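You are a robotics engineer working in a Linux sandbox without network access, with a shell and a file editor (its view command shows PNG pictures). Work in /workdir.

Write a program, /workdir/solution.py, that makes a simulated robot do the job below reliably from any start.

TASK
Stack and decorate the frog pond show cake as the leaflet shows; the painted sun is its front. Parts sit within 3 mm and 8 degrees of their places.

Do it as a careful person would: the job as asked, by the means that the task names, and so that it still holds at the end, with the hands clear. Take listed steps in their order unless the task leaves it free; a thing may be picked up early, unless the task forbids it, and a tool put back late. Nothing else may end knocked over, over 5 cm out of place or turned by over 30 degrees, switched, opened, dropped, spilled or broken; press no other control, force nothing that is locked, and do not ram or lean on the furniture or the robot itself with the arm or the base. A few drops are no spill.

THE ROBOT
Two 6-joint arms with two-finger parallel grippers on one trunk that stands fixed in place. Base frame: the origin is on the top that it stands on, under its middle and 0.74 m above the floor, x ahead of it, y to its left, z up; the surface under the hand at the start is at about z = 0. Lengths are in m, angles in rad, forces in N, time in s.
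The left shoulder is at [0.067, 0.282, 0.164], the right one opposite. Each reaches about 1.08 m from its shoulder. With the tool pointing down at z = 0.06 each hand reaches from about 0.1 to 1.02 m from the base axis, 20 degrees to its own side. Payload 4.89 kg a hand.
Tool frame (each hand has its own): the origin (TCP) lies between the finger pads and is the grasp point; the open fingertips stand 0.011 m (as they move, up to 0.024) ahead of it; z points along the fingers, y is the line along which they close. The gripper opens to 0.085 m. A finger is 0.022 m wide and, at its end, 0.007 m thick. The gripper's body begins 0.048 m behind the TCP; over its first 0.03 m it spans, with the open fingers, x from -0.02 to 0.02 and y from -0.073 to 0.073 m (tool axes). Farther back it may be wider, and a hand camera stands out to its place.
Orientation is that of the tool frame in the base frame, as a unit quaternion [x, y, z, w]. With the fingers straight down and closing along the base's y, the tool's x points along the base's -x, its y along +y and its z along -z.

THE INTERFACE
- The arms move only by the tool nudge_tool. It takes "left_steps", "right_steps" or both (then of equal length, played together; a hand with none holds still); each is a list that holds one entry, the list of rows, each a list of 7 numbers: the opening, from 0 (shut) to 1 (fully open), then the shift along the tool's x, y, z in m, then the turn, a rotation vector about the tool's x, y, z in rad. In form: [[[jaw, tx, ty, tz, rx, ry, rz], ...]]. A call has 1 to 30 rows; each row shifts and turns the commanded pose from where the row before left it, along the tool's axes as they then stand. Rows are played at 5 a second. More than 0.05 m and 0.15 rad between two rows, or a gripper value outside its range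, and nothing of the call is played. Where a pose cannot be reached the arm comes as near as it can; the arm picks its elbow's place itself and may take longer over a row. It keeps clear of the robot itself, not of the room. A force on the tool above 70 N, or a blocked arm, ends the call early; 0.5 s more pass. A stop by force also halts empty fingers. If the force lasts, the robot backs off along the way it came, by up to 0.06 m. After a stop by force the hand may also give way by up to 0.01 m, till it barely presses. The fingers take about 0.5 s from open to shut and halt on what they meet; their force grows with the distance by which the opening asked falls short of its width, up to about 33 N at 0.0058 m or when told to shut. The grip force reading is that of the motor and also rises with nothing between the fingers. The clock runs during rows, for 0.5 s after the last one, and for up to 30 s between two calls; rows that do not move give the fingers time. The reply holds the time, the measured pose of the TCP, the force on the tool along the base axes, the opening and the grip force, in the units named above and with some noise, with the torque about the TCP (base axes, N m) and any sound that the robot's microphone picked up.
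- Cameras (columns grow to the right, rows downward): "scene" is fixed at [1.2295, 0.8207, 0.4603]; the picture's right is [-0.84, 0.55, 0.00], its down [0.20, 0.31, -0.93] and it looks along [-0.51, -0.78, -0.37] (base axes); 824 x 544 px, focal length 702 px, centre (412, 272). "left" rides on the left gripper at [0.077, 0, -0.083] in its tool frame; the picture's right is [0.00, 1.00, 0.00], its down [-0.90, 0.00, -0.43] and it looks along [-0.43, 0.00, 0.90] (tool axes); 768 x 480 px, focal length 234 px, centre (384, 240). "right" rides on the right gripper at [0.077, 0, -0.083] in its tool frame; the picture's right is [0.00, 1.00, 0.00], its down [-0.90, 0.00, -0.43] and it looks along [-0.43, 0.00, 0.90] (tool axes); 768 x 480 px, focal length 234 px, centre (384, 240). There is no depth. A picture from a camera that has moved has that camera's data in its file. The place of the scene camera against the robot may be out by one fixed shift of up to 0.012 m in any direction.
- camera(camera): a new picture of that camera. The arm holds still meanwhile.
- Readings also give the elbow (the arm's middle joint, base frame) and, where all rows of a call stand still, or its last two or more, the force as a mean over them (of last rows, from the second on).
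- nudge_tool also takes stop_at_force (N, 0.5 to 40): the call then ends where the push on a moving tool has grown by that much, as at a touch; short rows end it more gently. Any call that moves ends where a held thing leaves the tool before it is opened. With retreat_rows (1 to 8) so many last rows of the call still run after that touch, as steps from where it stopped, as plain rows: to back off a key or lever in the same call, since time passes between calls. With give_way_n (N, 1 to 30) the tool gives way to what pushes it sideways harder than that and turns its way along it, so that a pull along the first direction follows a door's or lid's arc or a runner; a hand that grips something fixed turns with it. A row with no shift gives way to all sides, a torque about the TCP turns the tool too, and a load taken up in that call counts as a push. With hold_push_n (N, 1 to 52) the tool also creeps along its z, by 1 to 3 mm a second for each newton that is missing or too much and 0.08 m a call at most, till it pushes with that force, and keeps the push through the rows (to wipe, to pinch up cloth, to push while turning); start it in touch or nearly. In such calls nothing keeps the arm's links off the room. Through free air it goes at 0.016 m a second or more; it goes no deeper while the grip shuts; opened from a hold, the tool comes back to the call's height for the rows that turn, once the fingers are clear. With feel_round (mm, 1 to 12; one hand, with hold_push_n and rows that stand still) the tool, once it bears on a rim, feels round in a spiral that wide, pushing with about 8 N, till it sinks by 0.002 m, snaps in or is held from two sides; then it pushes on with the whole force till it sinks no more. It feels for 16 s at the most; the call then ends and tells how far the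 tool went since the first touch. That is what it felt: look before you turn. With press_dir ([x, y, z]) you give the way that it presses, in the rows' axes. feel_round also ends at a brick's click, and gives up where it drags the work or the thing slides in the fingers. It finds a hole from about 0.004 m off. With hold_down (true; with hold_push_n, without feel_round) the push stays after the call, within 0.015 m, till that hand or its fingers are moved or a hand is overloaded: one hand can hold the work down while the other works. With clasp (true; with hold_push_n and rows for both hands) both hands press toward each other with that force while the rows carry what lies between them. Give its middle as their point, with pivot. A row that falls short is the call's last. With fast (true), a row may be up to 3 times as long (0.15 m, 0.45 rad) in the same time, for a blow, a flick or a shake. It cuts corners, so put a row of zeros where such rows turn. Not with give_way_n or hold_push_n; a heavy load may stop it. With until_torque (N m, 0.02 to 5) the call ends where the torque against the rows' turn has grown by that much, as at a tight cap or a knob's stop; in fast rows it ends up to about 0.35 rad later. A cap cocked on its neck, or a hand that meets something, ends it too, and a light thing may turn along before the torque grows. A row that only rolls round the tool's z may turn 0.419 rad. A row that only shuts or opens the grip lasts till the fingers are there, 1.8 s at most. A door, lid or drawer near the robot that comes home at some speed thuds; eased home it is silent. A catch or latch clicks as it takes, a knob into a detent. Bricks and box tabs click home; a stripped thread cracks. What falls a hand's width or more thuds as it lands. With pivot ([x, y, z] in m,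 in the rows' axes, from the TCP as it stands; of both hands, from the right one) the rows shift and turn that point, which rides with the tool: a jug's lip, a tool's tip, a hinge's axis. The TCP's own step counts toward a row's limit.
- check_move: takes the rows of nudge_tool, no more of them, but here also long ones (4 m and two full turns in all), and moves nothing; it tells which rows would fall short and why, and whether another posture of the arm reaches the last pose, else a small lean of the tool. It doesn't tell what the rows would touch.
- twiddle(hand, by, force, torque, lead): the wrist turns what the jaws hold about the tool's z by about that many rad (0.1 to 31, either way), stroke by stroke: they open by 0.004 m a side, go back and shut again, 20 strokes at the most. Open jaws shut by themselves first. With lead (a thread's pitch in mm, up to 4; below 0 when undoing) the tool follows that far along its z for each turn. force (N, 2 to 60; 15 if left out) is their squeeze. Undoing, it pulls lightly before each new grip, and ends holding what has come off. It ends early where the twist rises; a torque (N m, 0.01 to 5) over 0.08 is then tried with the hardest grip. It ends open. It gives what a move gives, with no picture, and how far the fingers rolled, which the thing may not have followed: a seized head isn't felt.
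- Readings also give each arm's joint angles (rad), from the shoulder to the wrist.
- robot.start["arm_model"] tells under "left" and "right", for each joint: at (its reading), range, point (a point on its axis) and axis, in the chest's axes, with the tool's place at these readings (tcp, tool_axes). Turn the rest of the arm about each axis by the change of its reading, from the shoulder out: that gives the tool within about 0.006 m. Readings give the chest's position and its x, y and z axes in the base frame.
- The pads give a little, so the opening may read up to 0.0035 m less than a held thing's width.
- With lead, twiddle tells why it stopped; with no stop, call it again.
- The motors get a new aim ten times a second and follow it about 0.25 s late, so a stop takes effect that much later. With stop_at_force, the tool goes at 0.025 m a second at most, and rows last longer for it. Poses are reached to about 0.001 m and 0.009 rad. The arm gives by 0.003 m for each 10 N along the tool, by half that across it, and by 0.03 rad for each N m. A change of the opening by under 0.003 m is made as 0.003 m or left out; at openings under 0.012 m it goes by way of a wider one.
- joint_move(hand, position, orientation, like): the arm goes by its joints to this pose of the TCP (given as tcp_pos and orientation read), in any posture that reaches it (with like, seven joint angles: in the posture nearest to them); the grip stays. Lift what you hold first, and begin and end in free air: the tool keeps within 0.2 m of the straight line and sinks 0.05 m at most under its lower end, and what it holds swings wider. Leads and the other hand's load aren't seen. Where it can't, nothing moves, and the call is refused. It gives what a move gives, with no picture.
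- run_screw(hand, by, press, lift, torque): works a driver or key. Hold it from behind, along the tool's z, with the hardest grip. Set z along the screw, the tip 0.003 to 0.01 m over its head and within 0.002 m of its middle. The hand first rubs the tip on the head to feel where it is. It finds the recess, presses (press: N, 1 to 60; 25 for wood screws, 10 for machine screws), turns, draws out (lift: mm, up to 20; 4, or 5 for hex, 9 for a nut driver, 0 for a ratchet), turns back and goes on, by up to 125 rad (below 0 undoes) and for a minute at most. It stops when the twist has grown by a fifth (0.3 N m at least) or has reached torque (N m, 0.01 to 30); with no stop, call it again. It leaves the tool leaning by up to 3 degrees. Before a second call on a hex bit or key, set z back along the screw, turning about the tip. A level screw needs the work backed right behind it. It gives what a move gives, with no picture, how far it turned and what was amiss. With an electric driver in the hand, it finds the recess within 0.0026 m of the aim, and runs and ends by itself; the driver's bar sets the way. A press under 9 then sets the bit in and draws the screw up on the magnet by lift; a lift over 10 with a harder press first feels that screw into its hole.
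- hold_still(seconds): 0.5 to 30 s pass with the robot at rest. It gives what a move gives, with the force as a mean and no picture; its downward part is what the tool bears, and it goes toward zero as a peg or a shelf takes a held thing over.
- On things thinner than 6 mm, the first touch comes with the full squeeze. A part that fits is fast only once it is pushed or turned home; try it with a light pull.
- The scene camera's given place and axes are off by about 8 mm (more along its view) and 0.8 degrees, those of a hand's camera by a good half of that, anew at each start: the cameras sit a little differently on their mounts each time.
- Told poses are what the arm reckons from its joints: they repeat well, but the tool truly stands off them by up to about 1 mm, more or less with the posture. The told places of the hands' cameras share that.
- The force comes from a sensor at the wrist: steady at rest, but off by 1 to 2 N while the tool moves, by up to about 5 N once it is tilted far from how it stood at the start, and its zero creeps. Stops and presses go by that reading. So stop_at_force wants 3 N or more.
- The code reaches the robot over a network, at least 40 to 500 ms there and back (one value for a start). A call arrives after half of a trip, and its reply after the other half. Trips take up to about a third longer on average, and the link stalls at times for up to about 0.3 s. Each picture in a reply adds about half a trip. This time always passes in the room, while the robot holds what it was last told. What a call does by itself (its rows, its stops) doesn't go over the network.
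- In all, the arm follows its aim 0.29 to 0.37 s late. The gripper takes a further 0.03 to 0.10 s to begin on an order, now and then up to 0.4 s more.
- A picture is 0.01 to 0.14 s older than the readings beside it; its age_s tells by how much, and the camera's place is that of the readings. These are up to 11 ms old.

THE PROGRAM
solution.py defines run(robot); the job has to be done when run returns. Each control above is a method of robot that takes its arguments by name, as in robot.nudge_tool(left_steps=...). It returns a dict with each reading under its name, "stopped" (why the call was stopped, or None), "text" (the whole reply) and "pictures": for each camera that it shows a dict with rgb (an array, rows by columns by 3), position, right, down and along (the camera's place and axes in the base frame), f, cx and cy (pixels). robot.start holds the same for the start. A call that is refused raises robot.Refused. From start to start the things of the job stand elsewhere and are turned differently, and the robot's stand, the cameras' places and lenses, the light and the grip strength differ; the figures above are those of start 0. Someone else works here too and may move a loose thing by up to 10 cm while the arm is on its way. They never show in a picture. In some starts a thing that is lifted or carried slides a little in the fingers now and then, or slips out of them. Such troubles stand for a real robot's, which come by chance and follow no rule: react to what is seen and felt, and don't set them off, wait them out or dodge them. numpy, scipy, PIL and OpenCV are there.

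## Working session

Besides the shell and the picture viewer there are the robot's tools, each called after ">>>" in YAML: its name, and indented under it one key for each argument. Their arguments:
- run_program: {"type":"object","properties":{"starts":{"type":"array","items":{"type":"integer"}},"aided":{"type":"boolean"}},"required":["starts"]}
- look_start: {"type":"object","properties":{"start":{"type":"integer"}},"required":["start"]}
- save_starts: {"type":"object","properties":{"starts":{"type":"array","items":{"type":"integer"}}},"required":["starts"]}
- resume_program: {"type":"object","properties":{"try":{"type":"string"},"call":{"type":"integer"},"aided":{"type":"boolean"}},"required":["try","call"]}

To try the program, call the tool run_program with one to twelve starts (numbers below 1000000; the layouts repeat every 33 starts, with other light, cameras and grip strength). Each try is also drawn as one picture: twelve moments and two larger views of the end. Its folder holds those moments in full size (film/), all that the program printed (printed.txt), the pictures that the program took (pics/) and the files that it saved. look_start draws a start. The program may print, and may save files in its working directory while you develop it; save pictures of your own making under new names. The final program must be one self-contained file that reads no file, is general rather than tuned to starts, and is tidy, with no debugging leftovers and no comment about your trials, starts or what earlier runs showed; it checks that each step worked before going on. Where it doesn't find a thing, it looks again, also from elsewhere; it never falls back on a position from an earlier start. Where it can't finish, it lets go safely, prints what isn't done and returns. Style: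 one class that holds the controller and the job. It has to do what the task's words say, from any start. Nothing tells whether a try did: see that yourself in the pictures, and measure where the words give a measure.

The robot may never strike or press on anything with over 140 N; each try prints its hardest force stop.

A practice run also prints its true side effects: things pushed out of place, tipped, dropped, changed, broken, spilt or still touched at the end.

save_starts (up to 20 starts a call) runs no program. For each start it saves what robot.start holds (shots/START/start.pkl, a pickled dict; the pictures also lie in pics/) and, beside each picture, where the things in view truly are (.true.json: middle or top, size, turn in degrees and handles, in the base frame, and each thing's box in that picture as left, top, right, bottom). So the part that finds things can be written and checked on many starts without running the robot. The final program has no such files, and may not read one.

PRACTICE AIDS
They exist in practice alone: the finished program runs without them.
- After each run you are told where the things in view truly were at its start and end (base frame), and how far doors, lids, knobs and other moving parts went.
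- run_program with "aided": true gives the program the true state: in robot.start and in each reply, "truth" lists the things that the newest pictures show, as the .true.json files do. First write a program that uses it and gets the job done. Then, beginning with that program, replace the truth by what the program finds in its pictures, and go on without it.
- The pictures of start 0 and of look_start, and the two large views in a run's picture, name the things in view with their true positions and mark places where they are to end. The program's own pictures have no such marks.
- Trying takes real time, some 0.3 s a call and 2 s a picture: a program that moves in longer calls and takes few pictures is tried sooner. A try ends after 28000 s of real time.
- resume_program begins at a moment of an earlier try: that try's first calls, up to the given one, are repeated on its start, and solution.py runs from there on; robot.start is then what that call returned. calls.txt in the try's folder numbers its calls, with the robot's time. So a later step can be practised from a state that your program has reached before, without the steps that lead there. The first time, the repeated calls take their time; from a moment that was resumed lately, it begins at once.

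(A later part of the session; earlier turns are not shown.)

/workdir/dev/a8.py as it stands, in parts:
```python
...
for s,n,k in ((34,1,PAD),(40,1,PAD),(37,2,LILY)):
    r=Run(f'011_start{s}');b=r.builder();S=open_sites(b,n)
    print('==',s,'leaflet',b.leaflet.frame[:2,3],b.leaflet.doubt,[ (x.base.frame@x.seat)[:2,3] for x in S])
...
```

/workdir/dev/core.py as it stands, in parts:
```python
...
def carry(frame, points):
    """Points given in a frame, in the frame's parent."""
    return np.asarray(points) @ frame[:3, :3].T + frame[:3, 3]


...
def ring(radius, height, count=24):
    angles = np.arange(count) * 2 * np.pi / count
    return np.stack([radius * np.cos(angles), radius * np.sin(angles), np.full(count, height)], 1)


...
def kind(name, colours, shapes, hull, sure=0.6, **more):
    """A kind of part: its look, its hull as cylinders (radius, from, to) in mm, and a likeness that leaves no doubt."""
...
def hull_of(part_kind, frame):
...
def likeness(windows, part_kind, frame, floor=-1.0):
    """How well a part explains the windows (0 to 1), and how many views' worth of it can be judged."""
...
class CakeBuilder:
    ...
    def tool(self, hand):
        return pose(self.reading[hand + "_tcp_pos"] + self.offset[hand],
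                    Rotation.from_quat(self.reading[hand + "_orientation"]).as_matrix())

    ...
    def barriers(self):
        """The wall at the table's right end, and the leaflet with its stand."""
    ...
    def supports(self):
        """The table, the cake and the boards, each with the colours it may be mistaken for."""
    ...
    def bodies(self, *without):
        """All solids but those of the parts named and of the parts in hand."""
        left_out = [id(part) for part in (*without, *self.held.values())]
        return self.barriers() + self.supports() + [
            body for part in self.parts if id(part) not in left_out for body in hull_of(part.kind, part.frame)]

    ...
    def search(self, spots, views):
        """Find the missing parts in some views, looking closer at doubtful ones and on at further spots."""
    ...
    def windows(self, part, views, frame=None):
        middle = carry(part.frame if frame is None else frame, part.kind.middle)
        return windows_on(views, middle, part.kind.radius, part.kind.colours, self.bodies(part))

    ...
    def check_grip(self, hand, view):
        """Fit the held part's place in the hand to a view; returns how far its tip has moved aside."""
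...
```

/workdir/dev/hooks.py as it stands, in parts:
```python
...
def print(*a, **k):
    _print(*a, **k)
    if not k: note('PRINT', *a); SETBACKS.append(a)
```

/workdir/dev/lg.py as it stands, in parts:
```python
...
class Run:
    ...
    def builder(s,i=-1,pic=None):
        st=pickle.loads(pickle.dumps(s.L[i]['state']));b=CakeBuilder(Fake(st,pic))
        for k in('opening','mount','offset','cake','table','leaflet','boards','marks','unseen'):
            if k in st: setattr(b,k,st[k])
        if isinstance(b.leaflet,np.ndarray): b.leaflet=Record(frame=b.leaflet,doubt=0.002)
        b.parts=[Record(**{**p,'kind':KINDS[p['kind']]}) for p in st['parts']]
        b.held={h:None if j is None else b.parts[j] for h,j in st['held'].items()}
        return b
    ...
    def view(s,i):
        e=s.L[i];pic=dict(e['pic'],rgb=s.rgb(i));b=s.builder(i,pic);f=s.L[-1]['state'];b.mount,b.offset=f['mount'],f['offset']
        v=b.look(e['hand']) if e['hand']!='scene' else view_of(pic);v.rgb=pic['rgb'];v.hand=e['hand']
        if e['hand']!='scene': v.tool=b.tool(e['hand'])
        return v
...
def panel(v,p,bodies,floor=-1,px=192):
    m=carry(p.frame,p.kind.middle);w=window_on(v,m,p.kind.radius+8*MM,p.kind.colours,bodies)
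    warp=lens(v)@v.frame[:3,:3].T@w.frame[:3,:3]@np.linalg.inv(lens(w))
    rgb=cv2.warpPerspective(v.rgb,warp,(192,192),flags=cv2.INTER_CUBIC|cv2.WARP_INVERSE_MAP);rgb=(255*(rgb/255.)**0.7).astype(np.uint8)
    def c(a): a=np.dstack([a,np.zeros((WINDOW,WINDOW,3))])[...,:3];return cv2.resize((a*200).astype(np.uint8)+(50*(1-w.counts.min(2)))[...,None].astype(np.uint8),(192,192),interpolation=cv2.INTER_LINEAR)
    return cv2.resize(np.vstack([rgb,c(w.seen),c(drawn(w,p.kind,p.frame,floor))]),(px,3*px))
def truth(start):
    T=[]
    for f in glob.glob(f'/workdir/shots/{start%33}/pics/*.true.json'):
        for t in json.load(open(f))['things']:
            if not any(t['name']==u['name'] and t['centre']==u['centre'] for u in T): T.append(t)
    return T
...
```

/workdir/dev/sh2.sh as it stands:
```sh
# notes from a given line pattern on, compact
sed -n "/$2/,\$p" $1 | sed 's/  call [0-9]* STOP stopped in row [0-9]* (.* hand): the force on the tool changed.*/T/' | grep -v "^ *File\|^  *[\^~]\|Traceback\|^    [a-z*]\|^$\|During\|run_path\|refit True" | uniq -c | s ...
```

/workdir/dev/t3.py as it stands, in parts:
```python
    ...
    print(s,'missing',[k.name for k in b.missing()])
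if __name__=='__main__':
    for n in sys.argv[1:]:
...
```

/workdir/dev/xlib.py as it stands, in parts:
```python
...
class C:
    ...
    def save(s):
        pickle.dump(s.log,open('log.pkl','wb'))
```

```bash
cd /workdir/dev; for s in 35 36 38 39 41 42 43; do echo "=== $s"; f=$(find ../runs/011_start$s -name notes.txt); grep -n -B7 -A3 "PRINT" $f | cut -c1-170 | awk '/candle/{exit} {print}' | head -60; done
```

```text
=== 35
=== 36
1-FORGET 38 pic16 frog [931.8 385.1  11.4] 0.59
2-FORGET 42 pic18 lily pad [852.7 491.8   0.4] 0.65
3-FORGET 46 pic20 water lily [882.3 407.2   6.5] 0.46
4-SEARCH 46 pic20 missing [] t 131
5-CHOOSE right pillar [ 688.1 -222.2   11.1] 89.4 cost 20.93 TABLE cpu 37
6-FORGET 49 pic21 middle tier [ 596.3 -303.5    0.3] 0.93
7-  refit True pillar pic21 [ 688.4 -222.    10.5] 90.0 0.86
8:PRINT setback: a part has been moved
9-SEARCH 54 pic23 missing [] t 153
10-CHOOSE right pillar [ 688.4 -222.    10.5] 90.0 cost 16.0 TABLE cpu 40
11-  refit True pillar pic24 [ 688.2 -222.    10.5] 90.0 0.87
--
117-  call 380 STOP stopped in row 6 (left hand): the force on the tool changed by as much as was asked; the commanded pose now lies on the row's line, as far along as th
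118-  call 385 STOP stopped in row 4 (left hand): the force on the tool changed by as much as was asked; the commanded pose now lies on the row's line, as far along as th
119-  call 390 STOP stopped in row 6 (left hand): the force on the tool changed by as much as was asked; the commanded pose now lies on the row's line, as far along as th
120-  call 415 STOP stopped in row 5 (left hand): the force on the tool changed by as much as was asked; the commanded pose now lies on the row's line, as far along as th
121-  call 430 STOP stopped in row 6 (left hand): the force on the tool changed by as much as was asked; the commanded pose now lies on the row's line, as far along as th
122-  call 440 STOP stopped in row 6 (left hand): the force on the tool changed by as much as was asked; the commanded pose now lies on the row's line, as far along as th
123-  call 445 STOP stopped in row 6 (left hand): the force on the tool changed by as much as was asked; the commanded pose now lies on the row's line, as far along as th
124:PRINT setback: the hole was not found
125-  grip pic79 [ 0.  -0.  -0.1] [ 0. -0.  0.] sc 0.77
126-  aim True [ 0.3 -0.2  0. ]
127-  call 464 STOP stopped in row 6 (left hand): the force on the tool changed by as much as was asked; the commanded pose now lies on the row's line, as far along as th
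128-  call 479 STOP stopped in row 6 (left hand): the force on the tool changed by as much as was asked; the commanded pose now lies on the row's line, as far along as th
129-  call 494 STOP stopped in row 6 (left hand): the force on the tool changed by as much as was asked; the commanded pose now lies on the row's line, as far along as th
130-  call 512 STOP stopped in row 6 (left hand): the force on the tool changed by as much as was asked; the commanded pose now lies on the row's line, as far along as th
131-  call 522 STOP stopped in row 6 (left hand): the force on the tool changed by as much as was asked; the commanded pose now lies on the row's line, as far along as th
132-  call 532 STOP stopped in row 5 (left hand): the force on the tool changed by as much as was asked; the commanded pose now lies on the row's line, as far along as th
133-  call 547 STOP stopped in row 6 (left hand): the force on the tool changed by as much as was asked; the commanded pose now lies on the row's line, as far along as th
134-  call 552 STOP stopped in row 6 (left hand): the force on the tool changed by as much as was asked; the commanded pose now lies on the row's line, as far along as th
135:PRINT setback: the hole was not found
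136-  grip pic80 [-4.1  0.8 -0.2] [-0.  -3.5 -0. ] sc 0.74
137-  aim True [-0.2 -0.   0. ]
138-  grip pic81 [-0.1 -0.   0.3] [-0.  0. -0.] sc 0.68
139-  aim True [0.1 0.1 0. ]
140-  call 589 STOP stopped in row 3 (left hand): the force on the tool changed by as much as was asked; the commanded pose now lies on the row's line, as far along as th
141:PRINT setback: the hole was not found
142-  grip pic82 [12.3 -0.5 -0.5] [0.1 9.9 0. ] sc 0.79
143-  aim False [0. 0. 0.]
144-  aim True [-0. -0.  0.]
145-  grip pic84 [ 0.2  0.1 -1.2] [-0.  0. -0.] sc 0.83
146-  in [-0.2 -0.1 -0. ] F [-0.   0.1  3.7] calls 6
147-  conf True pic85 0.81 [-0.  0.  0.] BOARD t 1421
148-CHOOSE left bulrush [836.2 252.4   8.8] 0.0 cost 0.0 cake cpu 210
149-FORGET 672 pic86 frog [929.5 384.4  11. ] 0.78
150-  refit True bulrush pic86 [836.3 251.7   8.8] 0.0 0.83
151:PRINT setback: a part has been moved
152-SEARCH 677 pic88 missing [] t 1436
153-CHOOSE left bulrush [836.3 251.7   8.8] 0.0 cost 2.04 cake cpu 213
154-  refit True bulrush pic89 [836.1 251.8   8.9] 0.0 0.82
--
210-  call 862 STOP stopped in row 4 (left hand): the force on the tool changed by as much as was asked; the commanded pose now lies on the row's line, as far along as th
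211-  call 867 STOP stopped in row 4 (left hand): the force on the tool changed by as much as was asked; the commanded pose now lies on the row's line, as far along as th
212-  call 872 STOP stopped in row 4 (left hand): the force on the tool changed by as much as was asked; the commanded pose now lies on the row's line, as far along as th
213-  call 877 STOP stopped in row 5 (left hand): the force on the tool changed by as much as was asked; the commanded pose now lies on the row's line, as far along as th
214-  call 880 STOP stopped in row 5 (left hand): the force on the tool changed by as much as was asked; the commanded pose now lies on the row's line, as far along as th
215-  call 885 STOP stopped in row 5 (left hand): the force on the tool changed by as much as was asked; the commanded pose now lies on the row's line, as far along as th
216-  call 890 STOP stopped in row 4 (left hand): the force on the tool changed by as much as was asked; the commanded pose now lies on the row's line, as far along as th
217:PRINT setback: the hole was not found
218-  grip pic112 [-0.3  0.2  0.1] [-0.4 -0.  -0.5] sc 0.64
=== 38
41-  grip pic37 [ 0.  -0.4  0.2] [ 0.  0. -0.] sc 0.95
42-  aim True [-0.1 -0.1 -0.1]
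43-  in [-0.3  0.2 -0.2] F [1.  0.2 3.1] calls 6
44-  conf True pic38 0.96 [-0. -0.  0.] cake t 314
45-CHOOSE left lily pad [607.2 433.8   0.5] 5.8 cost 1.29 cake cpu 74
46-  refit True lily pad pic39 [606.8 435.9   0. ] 0.0 0.9
47-  refit True lily pad pic40 [606.9 435.9   0. ] 0.0 0.91
48:PRINT setback: the lily pad was missed
49-FORGET 157 pic40 lily pad [606.3 435.8  40.8] 0.91
50-SEARCH 161 pic42 missing [] t 357
51-CHOOSE left lily pad [667.5 486.5  25.8] 179.4 cost 7.84 TABLE cpu 94
--
185-  call 578 STOP stopped in row 5 (left hand): the force on the tool changed by as much as was asked; the commanded pose now lies on the row's line, as far along as th
186-  call 584 STOP stopped in row 4 (left hand): the force on the tool changed by as much as was asked; the commanded pose now lies on the row's line, as far along as th
187-  call 590 STOP stopped in row 4 (left hand): the force on the tool changed by as much as was asked; the commanded pose now lies on the row's line, as far along as th
188-  call 596 STOP stopped in row 4 (left hand): the force on the tool changed by as much as was asked; the commanded pose now lies on the row's line, as far along as th
189-  call 602 STOP stopped in row 4 (left hand): the force on the tool changed by as much as was asked; the commanded pose now lies on the row's line, as far along as th
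190-  call 608 STOP stopped in row 4 (left hand): the force on the tool changed by as much as was asked; the commanded pose now lies on the row's line, as far along as th
191-  call 614 STOP stopped in row 4 (left hand): the force on the tool changed by as much as was asked; the commanded pose now lies on the row's line, as far along as th
192:PRINT setback: the hole was not found
193-  grip pic106 [-0.   0.   0.1] [ 0. -0.  0.] sc 0.61
194-  aim True [ 0.6 -2.   0. ]
195-  call 624 STOP stopped in row 4 (left hand): the force on the tool changed by as much as was asked; the commanded pose now lies on the row's line, as far along as th
--
207-  call 696 STOP stopped in row 4 (left hand): the force on the tool changed by as much as was asked; the commanded pose now lies on the row's line, as far along as th
208-  call 702 STOP stopped in row 4 (left hand): the force on the tool changed by as much as was asked; the commanded pose now lies on the row's line, as far along as th
209-  call 708 STOP stopped in row 4 (left hand): the force on the tool changed by as much as was asked; the commanded pose now lies on the row's line, as far along as th
210-  call 714 STOP stopped in row 4 (left hand): the force on the tool changed by as much as was asked; the commanded pose now lies on the row's line, as far along as th
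211-  call 720 STOP stopped in row 4 (left hand): the force on the tool changed by as much as was asked; the commanded pose now lies on the row's line, as far along as th
212-  call 726 STOP stopped in row 4 (left hand): the force on the tool changed by as much as was asked; the commanded pose now lies on the row's line, as far along as th
213-  call 732 STOP stopped in row 4 (left hand): the force on the tool changed by as much as was asked; the commanded pose now lies on the row's line, as far along as th
214:PRINT setback: the hole was not found
215-  grip pic107 [-0.5  0.1  1.1] [-0. -0. -0.] sc 0.61
216-  aim True [ 0.1 -0.3  0. ]
217-  call 742 STOP stopped in row 5 (left hand): the force on the tool changed by as much as was asked; the commanded pose now lies on the row's line, as far along as th
--
229-  call 814 STOP stopped in row 4 (left hand): the force on the tool changed by as much as was asked; the commanded pose now lies on the row's line, as far along as th
230-  call 820 STOP stopped in row 5 (left hand): the force on the tool changed by as much as was asked; the commanded pose now lies on the row's line, as far along as th
231-  call 825 STOP stopped in row 5 (left hand): the force on the tool changed by as much as was asked; the commanded pose now lies on the row's line, as far along as th
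232-  call 831 STOP stopped in row 5 (left hand): the force on the tool changed by as much as was asked; the commanded pose now lies on the row's line, as far along as th
233-  call 837 STOP stopped in row 5 (left hand): the force on the tool changed by as much as was asked; the commanded pose now lies on the row's line, as far along as th
234-  call 843 STOP stopped in row 5 (left hand): the force on the tool changed by as much as was asked; the commanded pose now lies on the row's line, as far along as th
235-  call 849 STOP stopped in row 5 (left hand): the force on the tool changed by as much as was asked; the commanded pose now lies on the row's line, as far along as th
236:PRINT setback: the hole was not found
237-  grip pic108 [ 0.2  0.  -0.4] [0. 0. 0.] sc 0.59
238-  aim True [ 0.3 -0.4  0.1]
239-  call 859 STOP stopped in row 5 (left hand): the force on the tool changed by as much as was asked; the commanded pose now lies on the row's line, as far along as th
--
251-  call 927 STOP stopped in row 5 (left hand): the force on the tool changed by as much as was asked; the commanded pose now lies on the row's line, as far along as th
252-  call 933 STOP stopped in row 5 (left hand): the force on the tool changed by as much as was asked; the commanded pose now lies on the row's line, as far along as th
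253-  call 939 STOP stopped in row 5 (left hand): the force on the tool changed by as much as was asked; the commanded pose now lies on the row's line, as far along as th
254-  call 945 STOP stopped in row 4 (left hand): the force on the tool changed by as much as was asked; the commanded pose now lies on the row's line, as far along as th
255-  call 951 STOP stopped in row 4 (left hand): the force on the tool changed by as much as was asked; the commanded pose now lies on the row's line, as far along as th
256-  call 957 STOP stopped in row 5 (left hand): the force on the tool changed by as much as was asked; the commanded pose now lies on the row's line, as far along as th
257-  call 963 STOP stopped in row 4 (left hand): the force on the tool changed by as much as was asked; the commanded pose now lies on the row's line, as far along as th
258:PRINT setback: the hole was not found
=== 39
40-  aim True [ 0.4  0.1 -0.2]
41-  in [ 0.4  0.1 -0.8] F [-0.8  0.8  6.9] calls 7
42-  conf True pic37 0.94 [ 0. -0.  0.] cake t 359
43-CHOOSE left lily pad [855.6 436.7   0. ] 1.0 cost 1.21 cake cpu 69
44-  refit True lily pad pic38 [855.5 435.4   0. ] 0.0 0.91
45-FORGET 149 pic39 lily pad [855.5 435.4   0. ] 0.91
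46-FORGET 149 pic39 lily pad [855.5 435.4   0. ] 0.91
47:PRINT setback: the lily pad is not where it was
48-SEARCH 154 pic41 missing [] t 395
49-CHOOSE left lily pad [952.7 452.   28.7] 172.4 cost 8.63 TABLE cpu 87
50-  refit True lily pad pic42 [949.8 451.8  28. ] 180.0 0.84
51-  refit True lily pad pic43 [949.7 451.7  28. ] 180.0 0.84
52-PICK 154-162 pic43 left lily pad [949.7 451.7  28. ] 180.0 sc 0.84 lean 135 spin 90 gap 5.4 Fz -0.8
53-  aim True [0. 0. 0.]
54-  call 166 STOP stopped in row 9 (left hand): the force on the tool changed by as much as was asked; the commanded pose now lies on the row's line, as far along as the
55-CHOOSE left lily pad [810.7 493.1  10. ] 69.9 cost 2.31 cake cpu 94
56-FORGET 170 pic45 lily pad [810.7 493.1  10. ] 0.84
57-FORGET 170 pic45 lily pad [810.7 493.1  10. ] 0.84
58:PRINT setback: the lily pad is not where it was
59-SEARCH 175 pic47 missing [] t 457
60-CHOOSE left lily pad [812.6 498.    0.8] 55.7 cost 2.58 cake cpu 97
61-  refit True lily pad pic48 [812.4 498.3   1.5] 57.0 0.87
--
261-  grip pic150 [ 0.4 -0.4 -1.6] [0.1 0.  0. ] sc 0.67
262-  aim True [-0.5 -0.6  0. ]
263-  in [0.7 0.4 1.2] F [-0.6  1.   5.8] calls 6
264-  conf True pic153 0.61 [ 0.2 -0.1  4.1] cake t 1900
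=== 41
159-  aim True [ 0.1 -0.6  0. ]
160-  call 468 STOP stopped in row 4 (left hand): the force on the tool changed by as much as was asked; the commanded pose now lies on the row's line, as far along as th
161-  call 474 STOP stopped in row 4 (left hand): the force on the tool changed by as much as was asked; the commanded pose now lies on the row's line, as far along as th
162-  call 480 STOP stopped in row 4 (left hand): the force on the tool changed by as much as was asked; the commanded pose now lies on the row's line, as far along as th
163-  call 486 STOP stopped in row 4 (left hand): the force on the tool changed by as much as was asked; the commanded pose now lies on the row's line, as far along as th
164-  call 492 STOP stopped in row 4 (left hand): the force on the tool changed by as much as was asked; the commanded pose now lies on the row's line, as far along as th
165-  grip pic98 [ 6.7  0.1 -4.7] [-0.1  7.8  0. ] sc 0.6
166:PRINT setback: the part has turned in the hand
167-  grip pic99 [-6.4 -0.1  5.2] [ 0.1 -7.8 -0. ] sc 0.63
168-  aim True [-0.3  0.8  0.1]
169-  grip pic100 [-0.3  0.1 -0.7] [-0. -0.  0.] sc 0.62
--
=== 42
28-  refit True pillar pic30 [982.6 -57.7   0. ] 0.0 0.8
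29-  refit True pillar pic31 [983.1 -57.4   0. ] 0.0 0.74
30-  refit True pillar pic32 [983.7 -57.    0. ] 0.0 0.73
31-PICK 105-116 pic32 right pillar [983.7 -57.    0. ] 0.0 sc 0.73 lean 45 spin 90 gap 19.1 Fz -1.5
32-  grip pic33 [0. 0. 0.] [0. 0. 0.] sc 0.73
33-  aim True [-0.6 -0.1 -0.1]
34-  grip pic34 [-20.7  -0.1  24.8] [ -0.  -33.6   0. ] sc 0.69
35:PRINT setback: the part has turned in the hand
36-  grip pic35 [ 21.2  -0.5 -22.4] [ 0.2 33.6  0. ] sc 0.91
37-  aim True [ 0.7 -0.1  0.1]
38-  grip pic36 [0. 0. 0.] [0. 0. 0.] sc 0.91
39-  aim True [-0.7  0.  -0.3]
40-  grip pic37 [-21.9   0.3  24.5] [ -0.1 -34.    0.2] sc 0.73
41:PRINT setback: the part has turned in the hand
42-  grip pic38 [ 21.8  -0.4 -25.1] [ 0.1 34.  -0.2] sc 0.9
43-  aim True [-0.3 -0.4  0.1]
44-  grip pic39 [0. 0. 0.] [0. 0. 0.] sc 0.9
--
86-  refit True water lily pic60 [650.2 144.2   1.4] 65.0 0.72
87-  refit True water lily pic61 [650.  143.7   1.4] 65.0 0.72
88-PICK 272-283 pic61 left water lily [650.  143.7   1.4] 65.0 sc 0.72 lean 75 spin 90 gap 27.1 Fz -0.7
89-  aim True [0. 0. 0.]
90-CHOOSE left water lily [628.7 163.9   5.4] 64.8 cost 2.66 cake cpu 168
91-FORGET 291 pic63 water lily [628.7 163.9   5.4] 0.72
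92-FORGET 291 pic63 water lily [628.7 163.9   5.4] 0.72
93:PRINT setback: the water lily is not where it was
94-SEARCH 296 pic65 missing [] t 706
95-CHOOSE left water lily [626.6 158.3   1.8] 64.0 cost 5.28 cake cpu 172
96-  refit True water lily pic66 [627.4 158.7   1.4] 65.0 0.75
--
180-  call 557 STOP stopped in row 4 (right hand): the force on the tool changed by as much as was asked; the commanded pose now lies on the row's line, as far along as t
181-  in [ 0.5  0.4 -0.5] F [-0.2  0.1  6.6] calls 7
182-  conf True pic110 0.63 [-0.  0.  0.] cake t 1208
=== 43
110-  conf True pic69 0.75 [0. 0. 0.] cake t 684
111-CHOOSE right middle tier [ 620.9 -458.3    1.3] 10.3 cost 0.22 cake cpu 135
112-  refit True middle tier pic70 [ 617.3 -453.6   -0.2] 0.0 0.94
113-  refit True middle tier pic71 [ 617.6 -453.6   -0.4] 0.0 0.91
114-PICK 321-330 pic71 right middle tier [ 617.6 -453.6   -0.4] 0.0 sc 0.91 lean 15 spin -30 gap 12.2 Fz -2.3
115-  aim False [0. 0. 0.]
116-  aim False [0. 0. 0.]
117:PRINT setback: the place for the middle tier does not show
118-  aim True [-0.6 -0.2 -0.1]
119-  grip pic75 [-0.8  0.3 -2.9] [ 0.  0. -0.] sc 0.8
120-  call 345 STOP stopped in row 5 (right hand): the force on the tool changed by as much as was asked; the commanded pose now lies on the row's line, as far along as t
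121-  in [ 0.5 -0.3  3.5] F [ 0.5 -0.7 -1.9] calls 6
122-  conf True pic76 0.89 [0. 0. 0.] cake t 736
123-CHOOSE right small tier [ 983.2 -234.2    0.9] 1.9 cost 0.51 cake cpu 139
124-  refit True small tier pic77 [ 984.4 -234.1    0. ] 0.0 0.96
125-  refit True small tier pic78 [ 984.5 -234.2    0. ] 0.0 0.95
126-  call 354 STOP stopped in row 5 (right hand): the arm was blocked (upper arm on something outside); the commanded pose is now the measured one
127:PRINT setback: the right hand was stopped: stopped in row 5 (right hand): the arm was blocked (upper arm on something outside); the commanded pose is now the measured
128-CHOOSE right small tier [ 984.5 -234.2    0. ] 0.0 cost 2.34 cake cpu 142
129-  refit True small tier pic79 [ 984.4 -234.1    0. ] 0.0 0.96
130-  refit True small tier pic80 [ 984.6 -234.2    0. ] 0.0 0.95
131-  call 361 STOP stopped in row 5 (right hand): the arm was blocked (upper arm on something outside); the commanded pose is now the measured one
132:PRINT setback: the right hand was stopped: stopped in row 5 (right hand): the arm was blocked (upper arm on something outside); the commanded pose is now the measured
133-CHOOSE right small tier [ 984.6 -234.2    0. ] 0.0 cost 4.34 cake cpu 145
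134-  refit True small tier pic81 [ 984.5 -233.8    0. ] 0.0 0.96
135-  refit True small tier pic82 [ 984.7 -234.     0. ] 0.0 0.95
136-  call 368 STOP stopped in row 5 (right hand): the arm was blocked (upper arm on something outside); the commanded pose is now the measured one
137:PRINT setback: the right hand was stopped: stopped in row 5 (right hand): the arm was blocked (upper arm on something outside); the commanded pose is now the measured
138-CHOOSE right small tier [ 984.7 -234.     0. ] 0.0 cost 6.34 cake cpu 148
139-  refit True small tier pic83 [ 984.3 -234.2    0. ] 0.0 0.96
140-  refit True small tier pic84 [ 984.5 -234.1    0. ] 0.0 0.95
--
176-  grip pic102 [-0.   0.5 -0.1] [-0.1  0.   0. ] sc 0.69
177-  aim True [-0.3 -0.5 -0. ]
178-  grip pic103 [0. 0. 0.] [0. 0. 0.] sc 0.69
179-  in [0.9 0.2 0.4] F [ 0.4 -1.2  2.1] calls 12
180-  conf True pic106 0.69 [ 0. -0.  0.] cake t 1010
```

```bash
cd /workdir/dev; sh sh2.sh ../runs/011_start36/notes.txt "SEARCH 46" 110 | grep -v "aim True" | cut -c1-125; echo; sh sh2.sh ../runs/011_start38/notes.txt "CHOOSE left lily pad .607" 22| cut -c1-125
```

```text
SEARCH 46 pic20 missing [] t 131
CHOOSE right pillar [ 688.1 -222.2   11.1] 89.4 cost 20.93 TABLE cpu 37
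FORGET 49 pic21 middle tier [ 596.3 -303.5    0.3] 0.93
PRINT setback: a part has been moved
SEARCH 54 pic23 missing [] t 153
CHOOSE right pillar [ 688.4 -222.    10.5] 90.0 cost 16.0 TABLE cpu 40
PICK 54-65 pic25 right pillar [ 687.8 -221.1   10.5] 90.0 sc 0.86 lean 90 spin 90 gap 19.0 Fz -0.9
CHOOSE left pillar [633.1 -26.   10.3] 89.9 cost 4.61 cake cpu 46
PICK 71-83 pic28 left pillar [633.6 -27.   10.5] 90.0 sc 0.83 lean 60 spin 90 gap 19.0 Fz -0.3
  grip pic29 [0. 0. 0.] [0. 0. 0.] sc 0.83
  in [ 0.2  0.1 -0.2] F [1.6 1.4 4.4] calls 6
  conf True pic31 0.88 [0. 0. 0.] cake t 259
CHOOSE right pillar [ 905.6 -257.7    0.7] 0.9 cost 0.1 cake cpu 52
PICK 96-105 pic33 right pillar [ 906.2 -258.7    0. ] 0.0 sc 0.92 lean 0 spin 90 gap 20.7 Fz -0.5
  grip pic34 [0.  0.3 0.5] [-0.1  0.   0. ] sc 0.88
  in [0.7 0.2 0.1] F [-1.5 -0.7  2.7] calls 6
  conf True pic35 0.84 [-0.  0.  0.] cake t 304
CHOOSE right pillar [978.  -44.    0.8] 0.5 cost 0.93 cake cpu 56
PICK 116-127 pic37 right pillar [979.2 -42.9   0. ] 0.0 sc 0.74 lean 30 spin 90 gap 20.1 Fz 0.5
  grip pic38 [1.3 0.1 2.3] [ 0.1 -0.  -0. ] sc 0.89
  in [ 0.2  0.8 -2.4] F [-3.4 -2.7  4.4] calls 7
  conf True pic39 0.94 [0. 0. 0.] cake t 351
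CHOOSE left pillar [631.7  97.    0.7] 1.4 cost 0.0 cake cpu 61
PICK 139-148 pic41 left pillar [632.4  96.3   0. ] 0.0 sc 0.94 lean 0 spin 90 gap 20.4 Fz 0.0
  grip pic42 [-0.  -0.2  1.2] [-0. -0. -0.] sc 0.94
  in [-0.1  0.1 -1.1] F [ 0.3 -0.6  2.7] calls 6
  conf True pic43 0.97 [-0.  0.  0.] cake t 394
CHOOSE left lily pad [596.6 403.8   1.1] 6.1 cost 0.97 cake cpu 74
PICK 159-170 pic45 left lily pad [595.2 406.5   0. ] 0.0 sc 0.91 lean 0 spin 90 gap 30.3 Fz -0.1
  grip pic46 [ 0.  -0.6 -0.5] [ 0.  0. -0.] sc 0.92
  in [-0.2  0.4  0.8] F [ 0.1 -0.9  4.2] calls 6
  conf True pic47 0.97 [-0.  0.  0.] cake t 468
CHOOSE left lily pad [726.8 477.6   0.5] 2.3 cost 1.24 cake cpu 103
PICK 181-189 pic49 left lily pad [726.6 478.6   0. ] 0.0 sc 0.92 lean 0 spin 90 gap 29.9 Fz -0.1
  grip pic50 [-0.  -0.   0.3] [0. 0. 0.] sc 0.96
T;  in [-0.3  0.1 -0. ] F [ 0.4 -0.4  0.8] calls 5
  conf True pic51 0.97 [-0.  0.  0.] cake t 523
CHOOSE left lily pad [852.7 492.    0.5] 0.8 cost 1.28 cake cpu 124
PICK 199-207 pic53 left lily pad [853.1 492.5   0. ] 0.0 sc 0.9 lean 0 spin 90 gap 29.9 Fz -0.2
  grip pic54 [-0.  -0.2 -0.9] [ 0. -0. -0.] sc 0.93
T;  in [-0.6  0.2  0.8] F [-0.8  1.   6.1] calls 6
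  conf True pic55 0.95 [0. 0. 0.] cake t 580
CHOOSE left water lily [943.8 119.9   0.6] 9.6 cost 2.5 cake cpu 147
PICK 218-229 pic57 left water lily [939.5 117.5   0. ] 0.0 sc 0.79 lean 15 spin 90 gap 27.5 Fz 0.2
  grip pic58 [-0.1 -0.2 -0.3] [ 0.1 -0.  -0. ] sc 0.75
  in [-0.5 -0.1  2.3] F [0.2 0.6 0.6] calls 6
  conf True pic59 0.64 [-0.  0.  0.] cake t 647
CHOOSE left water lily [647.2 256.4   0.2] 10.1 cost 1.68 cake cpu 167
PICK 240-251 pic61 left water lily [650.5 252.8   0. ] 0.0 sc 0.8 lean 0 spin 90 gap 27.9 Fz 0.4
  grip pic62 [-0.   0.5  0.7] [-0.  0. -0.] sc 0.78
  in [ 0.   0.2 -0.4] F [-0.3  0.1  3.6] calls 6
  conf True pic63 0.68 [0. 0. 0.] cake t 710
CHOOSE left water lily [881.5 410.2   5.6] 5.4 cost 3.42 cake cpu 182
PICK 262-272 pic66 left water lily [879.9 404.2   6.6] 16.0 sc 0.77 lean 15 spin 90 gap 27.5 Fz 0.5
  grip pic67 [ 0.  -0.7  0. ] [-0.4  0.   0.1] sc 0.6
2T;  grip pic68 [0. 0. 0.] [0. 0. 0.] sc 0.6
  in [ 2.9 -0.8  3. ] F [-0.8 -0.3  5.1] calls 44
  conf True pic70 0.6 [0. 0. 0.] cake t 837
CHOOSE left bulrush [713.4 253.4   8.5] 1.4 cost 0.02 cake cpu 197
PICK 323-334 pic72 left bulrush [711.8 253.    8.9] 0.0 sc 0.85 lean 0 spin 90 gap 12.2 Fz 0.5
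  grip pic73 [0.  0.  0.5] [-0.  0.  0.] sc 0.7
  in [ 0.9  0.2 -0.8] F [ 0.3 -0.4  3.8] calls 6
  conf True pic74 0.73 [-0. -0.  0.] cake t 881
CHOOSE left bulrush [711.6 315.4   8. ] 1.0 cost 0.02 cake cpu 201
PICK 345-356 pic76 left bulrush [711.6 314.2   8.9] 0.0 sc 0.83 lean 0 spin 90 gap 12.2 Fz 1.1
  grip pic77 [-8.2 -0.5  0.3] [ 0.  -6.4  0. ] sc 0.83
  grip pic78 [-0.1 -0.   1.1] [-0. -0. -0.] sc 0.79
7T;PRINT setback: the hole was not found
  grip pic79 [ 0.  -0.  -0.1] [ 0. -0.  0.] sc 0.77
8T;PRINT setback: the hole was not found
  grip pic80 [-4.1  0.8 -0.2] [-0.  -3.5 -0. ] sc 0.74
  grip pic81 [-0.1 -0.   0.3] [-0.  0. -0.] sc 0.68
T;PRINT setback: the hole was not found
  grip pic82 [12.3 -0.5 -0.5] [0.1 9.9 0. ] sc 0.79
  aim False [0. 0. 0.]
  grip pic84 [ 0.2  0.1 -1.2] [-0.  0. -0.] sc 0.83
  in [-0.2 -0.1 -0. ] F [-0.   0.1  3.7] calls 6
  conf True pic85 0.81 [-0.  0.  0.] BOARD t 1421
CHOOSE left bulrush [836.2 252.4   8.8] 0.0 cost 0.0 cake cpu 210
FORGET 672 pic86 frog [929.5 384.4  11. ] 0.78
PRINT setback: a part has been moved
SEARCH 677 pic88 missing [] t 1436
CHOOSE left bulrush [836.3 251.7   8.8] 0.0 cost 2.04 cake cpu 213
PICK 677-686 pic90 left bulrush [836.  251.6   8.9] 0.0 sc 0.82 lean 0 spin 90 gap 11.9 Fz 0.2
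  grip pic91 [ 0.  -0.2  2.4] [ 0. -0. -0.] sc 0.83
T;  in [ 0.2 -0.2 -0.6] F [-1.4  0.6  8.4] calls 7
  conf True pic92 0.7 [-0. -0.  0.] cake t 1482
CHOOSE left bulrush [714.2 380.4   7.4] 3.8 cost 0.06 cake cpu 216
PICK 698-709 pic94 left bulrush [711.9 376.2   8.9] 0.0 sc 0.82 lean 0 spin 90 gap 12.2 Fz 0.6
  grip pic95 [ 0.  -0.1  0.6] [-0.  0.  0.] sc 0.72

CHOOSE left lily pad [607.2 433.8   0.5] 5.8 cost 1.29 cake cpu 74
PRINT setback: the lily pad was missed
FORGET 157 pic40 lily pad [606.3 435.8  40.8] 0.91
SEARCH 161 pic42 missing [] t 357
CHOOSE left lily pad [667.5 486.5  25.8] 179.4 cost 7.84 TABLE cpu 94
PICK 161-170 pic44 left lily pad [666.6 485.6  28. ] 180.0 sc 0.86 lean 120 spin 90 gap 5.7 Fz 1.7
  aim True [0. 0. 0.]
CHOOSE left lily pad [621.7 480.3   9.4] 69.6 cost 2.31 cake cpu 98
PICK 176-186 pic47 left lily pad [617.6 478.7   1.5] 57.0 sc 0.88 lean 15 spin 90 gap 29.7 Fz 1.4
  grip pic48 [ 0.2 -0.3  0.7] [ 0. -0. -0.] sc 0.95
  aim True [0.1 0.3 0.2]
  in [0.4 0.  3.9] F [ 0.7 -0.8  0.9] calls 6
  conf True pic49 0.95 [-0.  0.  0.] cake t 442
CHOOSE left lily pad [810.8 473.7   0.1] 0.8 cost 1.34 cake cpu 112
PICK 197-208 pic51 left lily pad [811.3 474.    0. ] 0.0 sc 0.91 lean 0 spin 90 gap 30.0 Fz 0.1
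  grip pic52 [ 0.  -0.4 -0.5] [ 0. -0.  0.] sc 0.96
  aim True [ 0.   0.2 -0. ]
  in [-0.7  0.2  1.5] F [ 0.8 -0.6  0.7] calls 6
  conf True pic53 0.96 [ 0. -0.  0.] cake t 500
CHOOSE left water lily [984.7 198.3   1.1] 10.2 cost 2.29 cake cpu 133
PICK 219-230 pic55 left water lily [981.2 195.7   0. ] 0.0 sc 0.72 lean 30 spin 90 gap 27.9 Fz 0.1
  grip pic56 [-0.4 -0.5 -0.6] [ 0.1 -0.  -0.1] sc 0.72
```

```bash
cd /workdir/dev; cat > b1.py <<'E'
import re,glob,numpy as np
for f in sorted(glob.glob('../runs/01[01]_start*/notes.txt')):
    cur=None;out=[]
    for l in open(f):
        if l.startswith('PICK'):
            m=re.match(r'PICK \S+ pic(\d+) (\w+) ([a-z ]+)\[.*\] ([\d.]+) sc .* lean (\d+) spin (\S+) gap (\S+)',l);cur=[m[2][0],m[3],'tilt',m[4],'lean',m[5],'gap',m[7]];big=False;out.append(cur)
        elif l.startswith('  grip') and cur:
            v=[float(x) for x in re.findall(r'-?\d+\.\d*',l.split('pic')[1])]
            if max(map(abs,v[:3]))>2.5: cur.append('!');
            cur.append('p%s(%.0f,%.0f|%.0fd %.2f)'%(re.search(r'pic(\d+)',l)[1],v[0],v[2],v[4],v[6]))
        elif l.startswith('  in ') and cur: cur.append('IN%s z%s'%(l.split()[-1],re.findall(r'-?\d+\.\d*',l)[2]))
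        elif l.startswith('PRINT') and cur: cur.append('<'+l[15:].strip()[-18:]+'>')
        elif l.startswith('CHOOSE'): cur=None
    for c in out:
        if ('!' in c or any('slip' in x or 'missed' in x for x in c)) and 'candle' not in c[1]: print(f.split('/')[2][4:],' '.join(x for x in c if x!='!')[:210])
E
python b1.py
```

```text
start36 l bulrush  tilt 0.0 lean 0 gap 12.2 p77(-8,0|-6d 0.83) p78(-0,1|-0d 0.79) <hole was not found> p79(0,-0|-0d 0.77) <hole was not found> p80(-4,-0|-4d 0.74) p81(-0,0|0d 0.68) <hole was not found> p82(12,-0|10d 0.
start41 r middle tier  tilt 0.0 lean 15 gap 12.1 p75(2,6|-0d 0.82) IN7 z-1.
start42 r pillar  tilt 0.0 lean 45 gap 19.1 p33(0,0|0d 0.73) p34(-21,25|-34d 0.69) <turned in the hand> p35(21,-22|34d 0.91) p36(0,0|0d 0.91) p37(-22,24|-34d 0.73) <turned in the hand> p38(22,-25|34d 0.90) p39(0,0|0d 0
start42 l bulrush  tilt 0.0 lean 0 gap 12.4 p82(-5,2|-4d 0.74) p83(-0,0|0d 0.76) p84(-0,1|0d 0.73) IN45 z-2.1
start43 r middle tier  tilt 0.0 lean 15 gap 12.2 <tier does not show> p75(-1,-3|0d 0.80) IN6 z3.5
start45 l bulrush  tilt 0.0 lean 0 gap 12.4 p70(0,3|-0d 0.82) IN7 z-0.9
```

```bash
cd /workdir/dev; cat > b2.py <<'E'
from lg import *
ims=[]
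for name,i in (('011_start36',77),('011_start36',73),('011_start42',82),('011_start41',99),('011_start41',100)):
    r=Run(name);v=r.view(i);b=r.builder(i);h=v.hand;p=b.held[h];t=b.tool(h)
    p.frame=t@p.as_picked
    a=panel(v,p,b.bodies(p),px=200)
    w=b.windows(p,[v]);print(name,i,likeness(w,p.kind,p.frame))
    b.check_grip(h,v);p.frame=t@p.in_hand;print(p.score,likeness(w,p.kind,p.frame))
    ims.append(np.hstack([a,panel(v,p,b.bodies(p),px=200)]))
Image.fromarray(np.hstack(ims)).save('/workdir/v/b2.png')
E
python b2.py
```

```text
011_start36 77 (np.float32(0.8138091), np.float32(0.596862))
0.8313423 (np.float32(0.8913423), np.float32(0.60868615))
011_start36 73 (np.float32(0.7059801), np.float32(0.6853908))
0.69864 (np.float32(0.69864), np.float32(0.6894208))
011_start42 82 (np.float32(0.67566293), np.float32(0.6152264))
0.74205786 (np.float32(0.80205786), np.float32(0.55607915))
011_start41 99 (np.float32(0.626973), np.float32(0.82921946))
0.6348599 (np.float32(0.62215215), np.float32(0.8302104))
011_start41 100 (np.float32(0.6223401), np.float32(0.8387022))
0.6172324 (np.float32(0.6233484), np.float32(0.83970445))
```

View /workdir/v/b2.png

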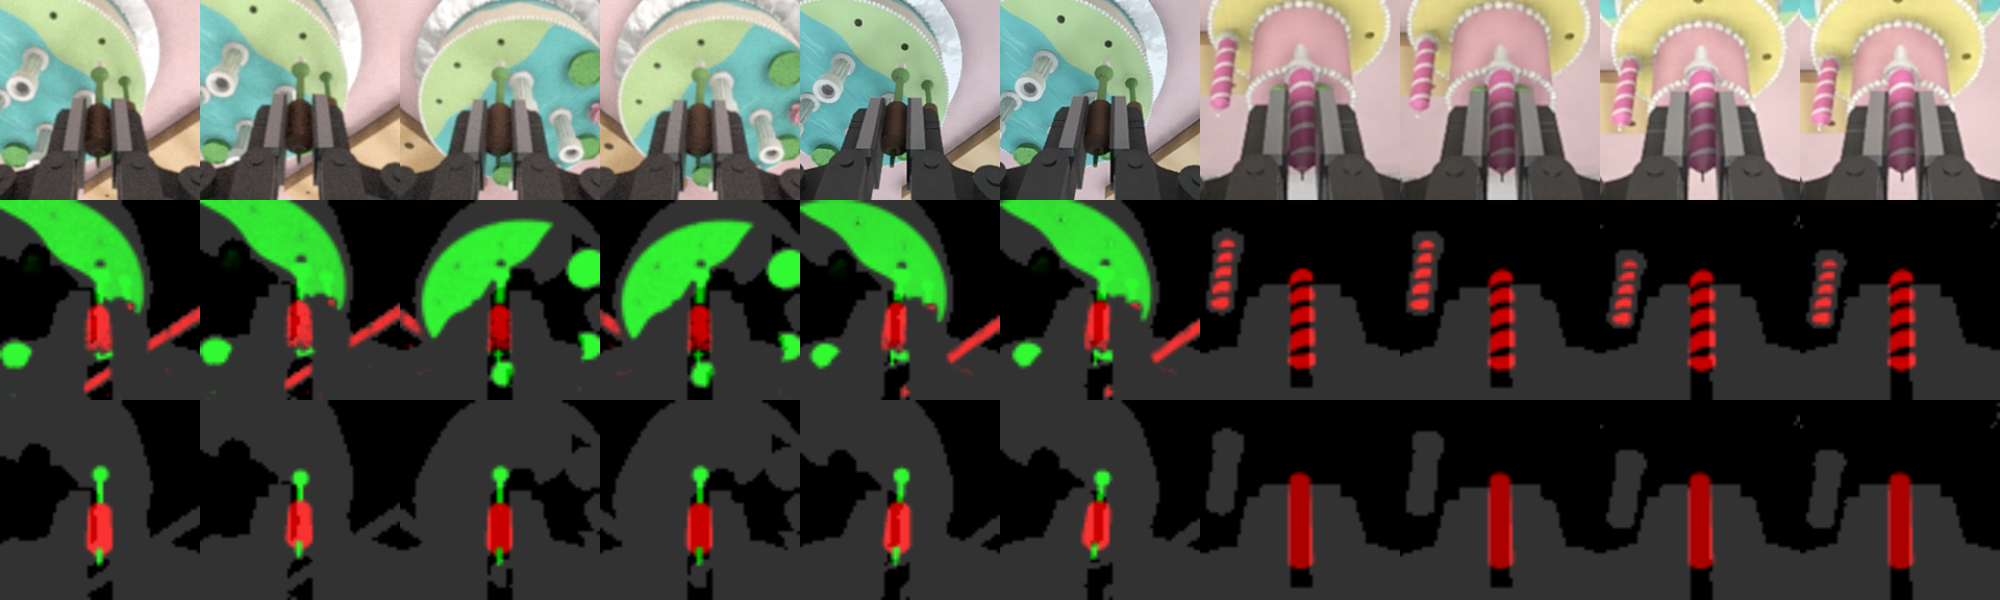

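```bash
cd /workdir/dev; cat a8.py; cat > b3.py <<'E'
from lg import *
def topdown(b,px=520,title=''):
    im=np.full((px,int(px*1.45),3),255,np.uint8);k=px/0.95
    def P(p): p=np.asarray(p);return np.stack([(0.69-p[...,1])*k,(1.15-p[...,0])*k],-1).round().astype(np.int32)
    def body(o,c):
        h=o.half;Q=carry(o.frame,np.vstack([ring(h[0],-h[1]),ring(h[0],h[1])]) if len(h)==2 else h*(2*np.indices((2,2,2)).reshape(3,-1).T-1))
        cv2.polylines(im,[cv2.convexHull(P(Q))],True,c,1,cv2.LINE_AA)
    for o in b.barriers()+b.supports(): body(o,(120,120,120))
    col={'pillar':(0,0,0),'lily pad':(0,160,0),'water lily':(220,0,220),'bulrush':(140,70,0),'candle':(255,0,0),'frog':(0,90,90),'middle tier':(190,170,0),'small tier':(255,120,150)}
    for p in b.parts:
        for o in hull_of(p.kind,p.frame): body(o,col[p.kind.name])
    cv2.putText(im,title,(5,18),0,0.6,(0,0,0))
    return im
if __name__=='__main__':
    ims=[topdown(Run(f'011_start{s}').builder(),440,str(s)) for s in (34,37,40,44)]
    Image.fromarray(np.vstack([np.hstack(ims[:2]),np.hstack(ims[2:])])).save('/workdir/v/b3.png')
E
python b3.py
```

```text
from wl import *
for s,n,k in ((34,1,PAD),(40,1,PAD),(37,2,LILY)):
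    r=Run(f'011_start{s}');b=r.builder();S=open_sites(b,n)
    print('==',s,'leaflet',b.leaflet.frame[:2,3],b.leaflet.doubt,[ (x.base.frame@x.seat)[:2,3] for x in S])
    for p in b.loose():
        if p.kind is k:
            print(p.frame[:3,3],deg(p.frame),p.frame[:3,2],p.score)
            for h in HANDS:
                ok=pick_why(b,h,p)
                if ok: place_why(b,h,p,S,sorted(ok,key=abs)[:5])
```

View /workdir/v/b3.png

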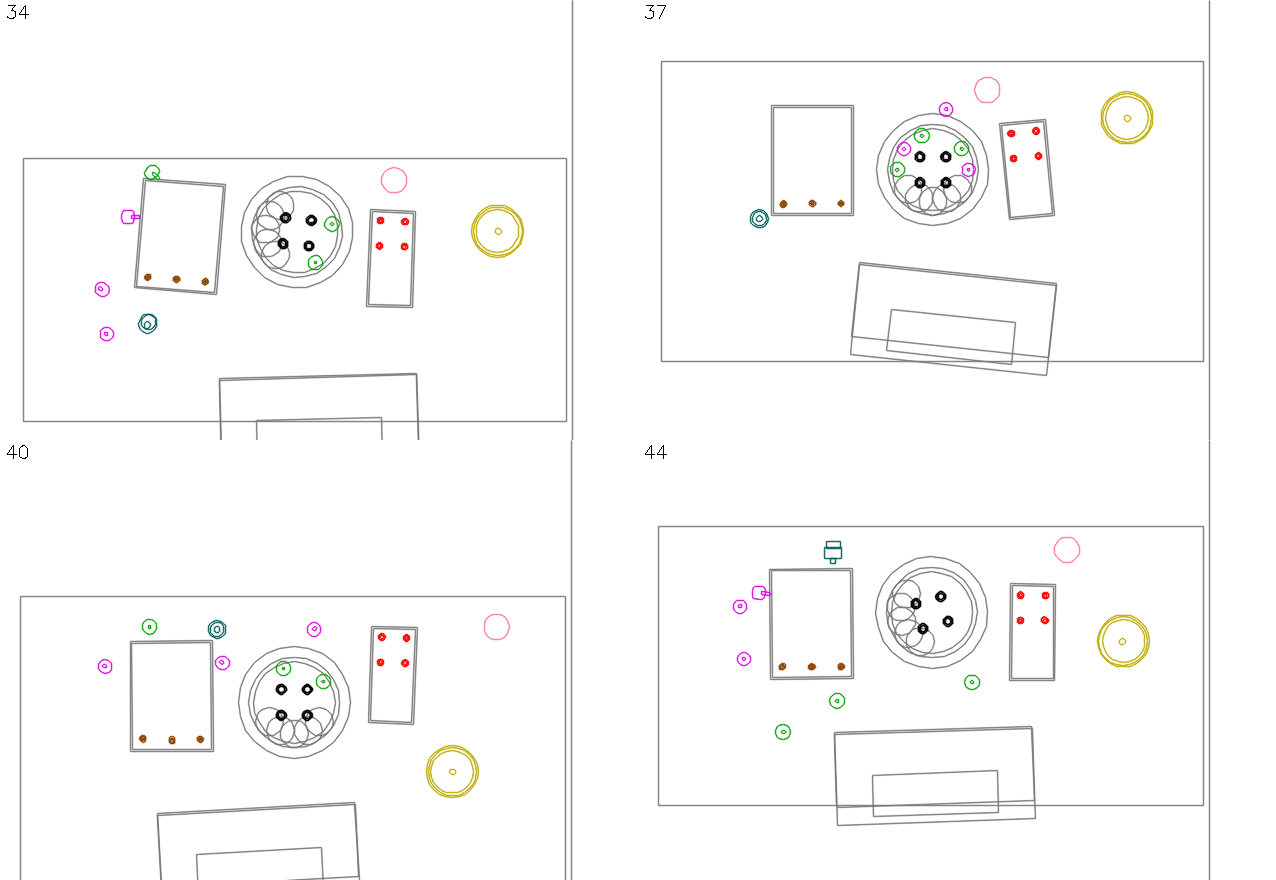

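```bash
cd /workdir/dev; sed -n '362,372p' ../runs/011_start36/calls.txt | cut -c1-260; cat ed.py; cat a4.py | head -30; python - <<'E'
from lg import *
for s in (0,7,17,24,25,26,28,31,32,1):
    print(s,[(t['name'],np.round(t['centre'],3).tolist()) for t in truth(s) if any(w in t['name'] for w in('leaf','base','stand','drum','bottom'))])
print(sorted({t['name'] for t in truth(7)}))
E
```

```text
362 916.0 s nudge_tool
363 917.6 s nudge_tool
364 919.1 s nudge_tool
365 921.4 s nudge_tool
366 922.7 s nudge_tool
367 924.2 s nudge_tool
368 925.8 s nudge_tool
369 927.4 s nudge_tool
370 929.7 s nudge_tool
371 930.9 s nudge_tool
372 932.4 s nudge_tool
def sub(p,*pairs):
    p='/workdir/dev/src/'+p;s=open(p).read()
    for a,b in pairs:
        assert a in s,(p,a)
        s=s.replace(a,b)
    open(p,'w').write(s)
def between(p,a,b,new):
    p='/workdir/dev/src/'+p;s=open(p).read();i=s.index(a);j=s.index(b,i) if b else len(s)
    open(p,'w').write(s[:i]+new+s[j:])
from lg import *
D=pickle.load(open('/tmp/cand.pkl','rb'))
def mk(a,col):
    return kind("candle",(col,),[peg(3,13),turned("white",(6.5,13),(7,17.4)),turned(col,(a[0],a[1]),(a[0],a[2]),share=min(1,a[5]/10)),turned(col,(a[0],a[2]),(a[0],a[3]),(a[0]*.6,a[4]))],
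      [(3,0,13),(7,13,18),(5,18,62)],seen_at=37*MM,lying=(92,),sure=.42,handle=None,peg=13*MM)
for box in (((0.33,9),(0.16,9),(-1,9),0.12),((0.22,9),(0.07,9),(-1,9),0.12),((0.15,9),(0.04,9),(-1,9),0.08),((0.25,9),(0.0,9),(-1,9),0.3))[int(sys.argv[1])::2]:
    COLOURS['crimson']=box;col='crimson'
    a0=a=np.array([4.6,17.4,51,56,58.5,8.5])
    I=[]
    for d in D:
        f=pose((*d['hole'][:2],0.012));V=[Record(**v) for v in d['V']]
        I.append(Record(W=windows_on(V,carry(f,Z*.031),0.032,(col,),d['bodies']),frame=f,floor=0.025,d=d))
    def res(a):
        k=mk(a,col);return np.concatenate([cv2.GaussianBlur((drawn(w,k,i.frame,i.floor)-w.seen)*w.counts,(0,0),1).ravel() for i in I for w in i.W])
    for it in range(6):
        e=res(a);J=np.array([(res(a+d)-res(a-d))/0.8 for d in 0.4*np.eye(len(a))]);a=a+np.clip(np.linalg.solve(J@J.T+np.eye(len(a)),-J@e-(a-a0)),-1,1)
    k=mk(a,col);E=[];S=[]
    for i in I:
        f=fit_part(i.W,k,shifted(i.frame,X*0.001),freedom([(X,.02),(Y,.02)]),i.floor,(3,2,1.2,1.2,1.2));E.append((f-i.frame)[:2,3]*1e3);S.append(likeness(i.W,k,f,i.floor)[0])
    E=np.array(E);print(box,a.round(1),'mean',E.mean(0).round(2),'std',E.std(0).round(2),'max',np.abs(E).max(0).round(2),'score',np.percentile(S,(0,50)).round(2))
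    print('   left:',[e.round(1).tolist() for e,i in zip(E,I) if i.d['hand']=='left'])
0 [('show cake base', [0.717, 0.062, 0.041])]
7 [('show cake base', [0.585, 0.055, 0.041])]
17 [('show cake base', [0.839, 0.051, 0.041])]
24 [('show cake base', [0.616, 0.06, 0.041])]
25 [('show cake base', [0.648, 0.049, 0.041])]
26 [('show cake base', [0.631, 0.075, 0.041])]
28 [('show cake base', [0.694, 0.049, 0.041])]
31 [('show cake base', [0.607, 0.063, 0.041])]
32 [('show cake base', [0.587, 0.038, 0.041])]
1 [('show cake base', [0.651, 0.05, 0.041])]
['cake candle', 'cake pillar', 'middle cake tier', 'show cake base', 'small cake tier', 'sugar lily pad', 'sugar water lily']
```

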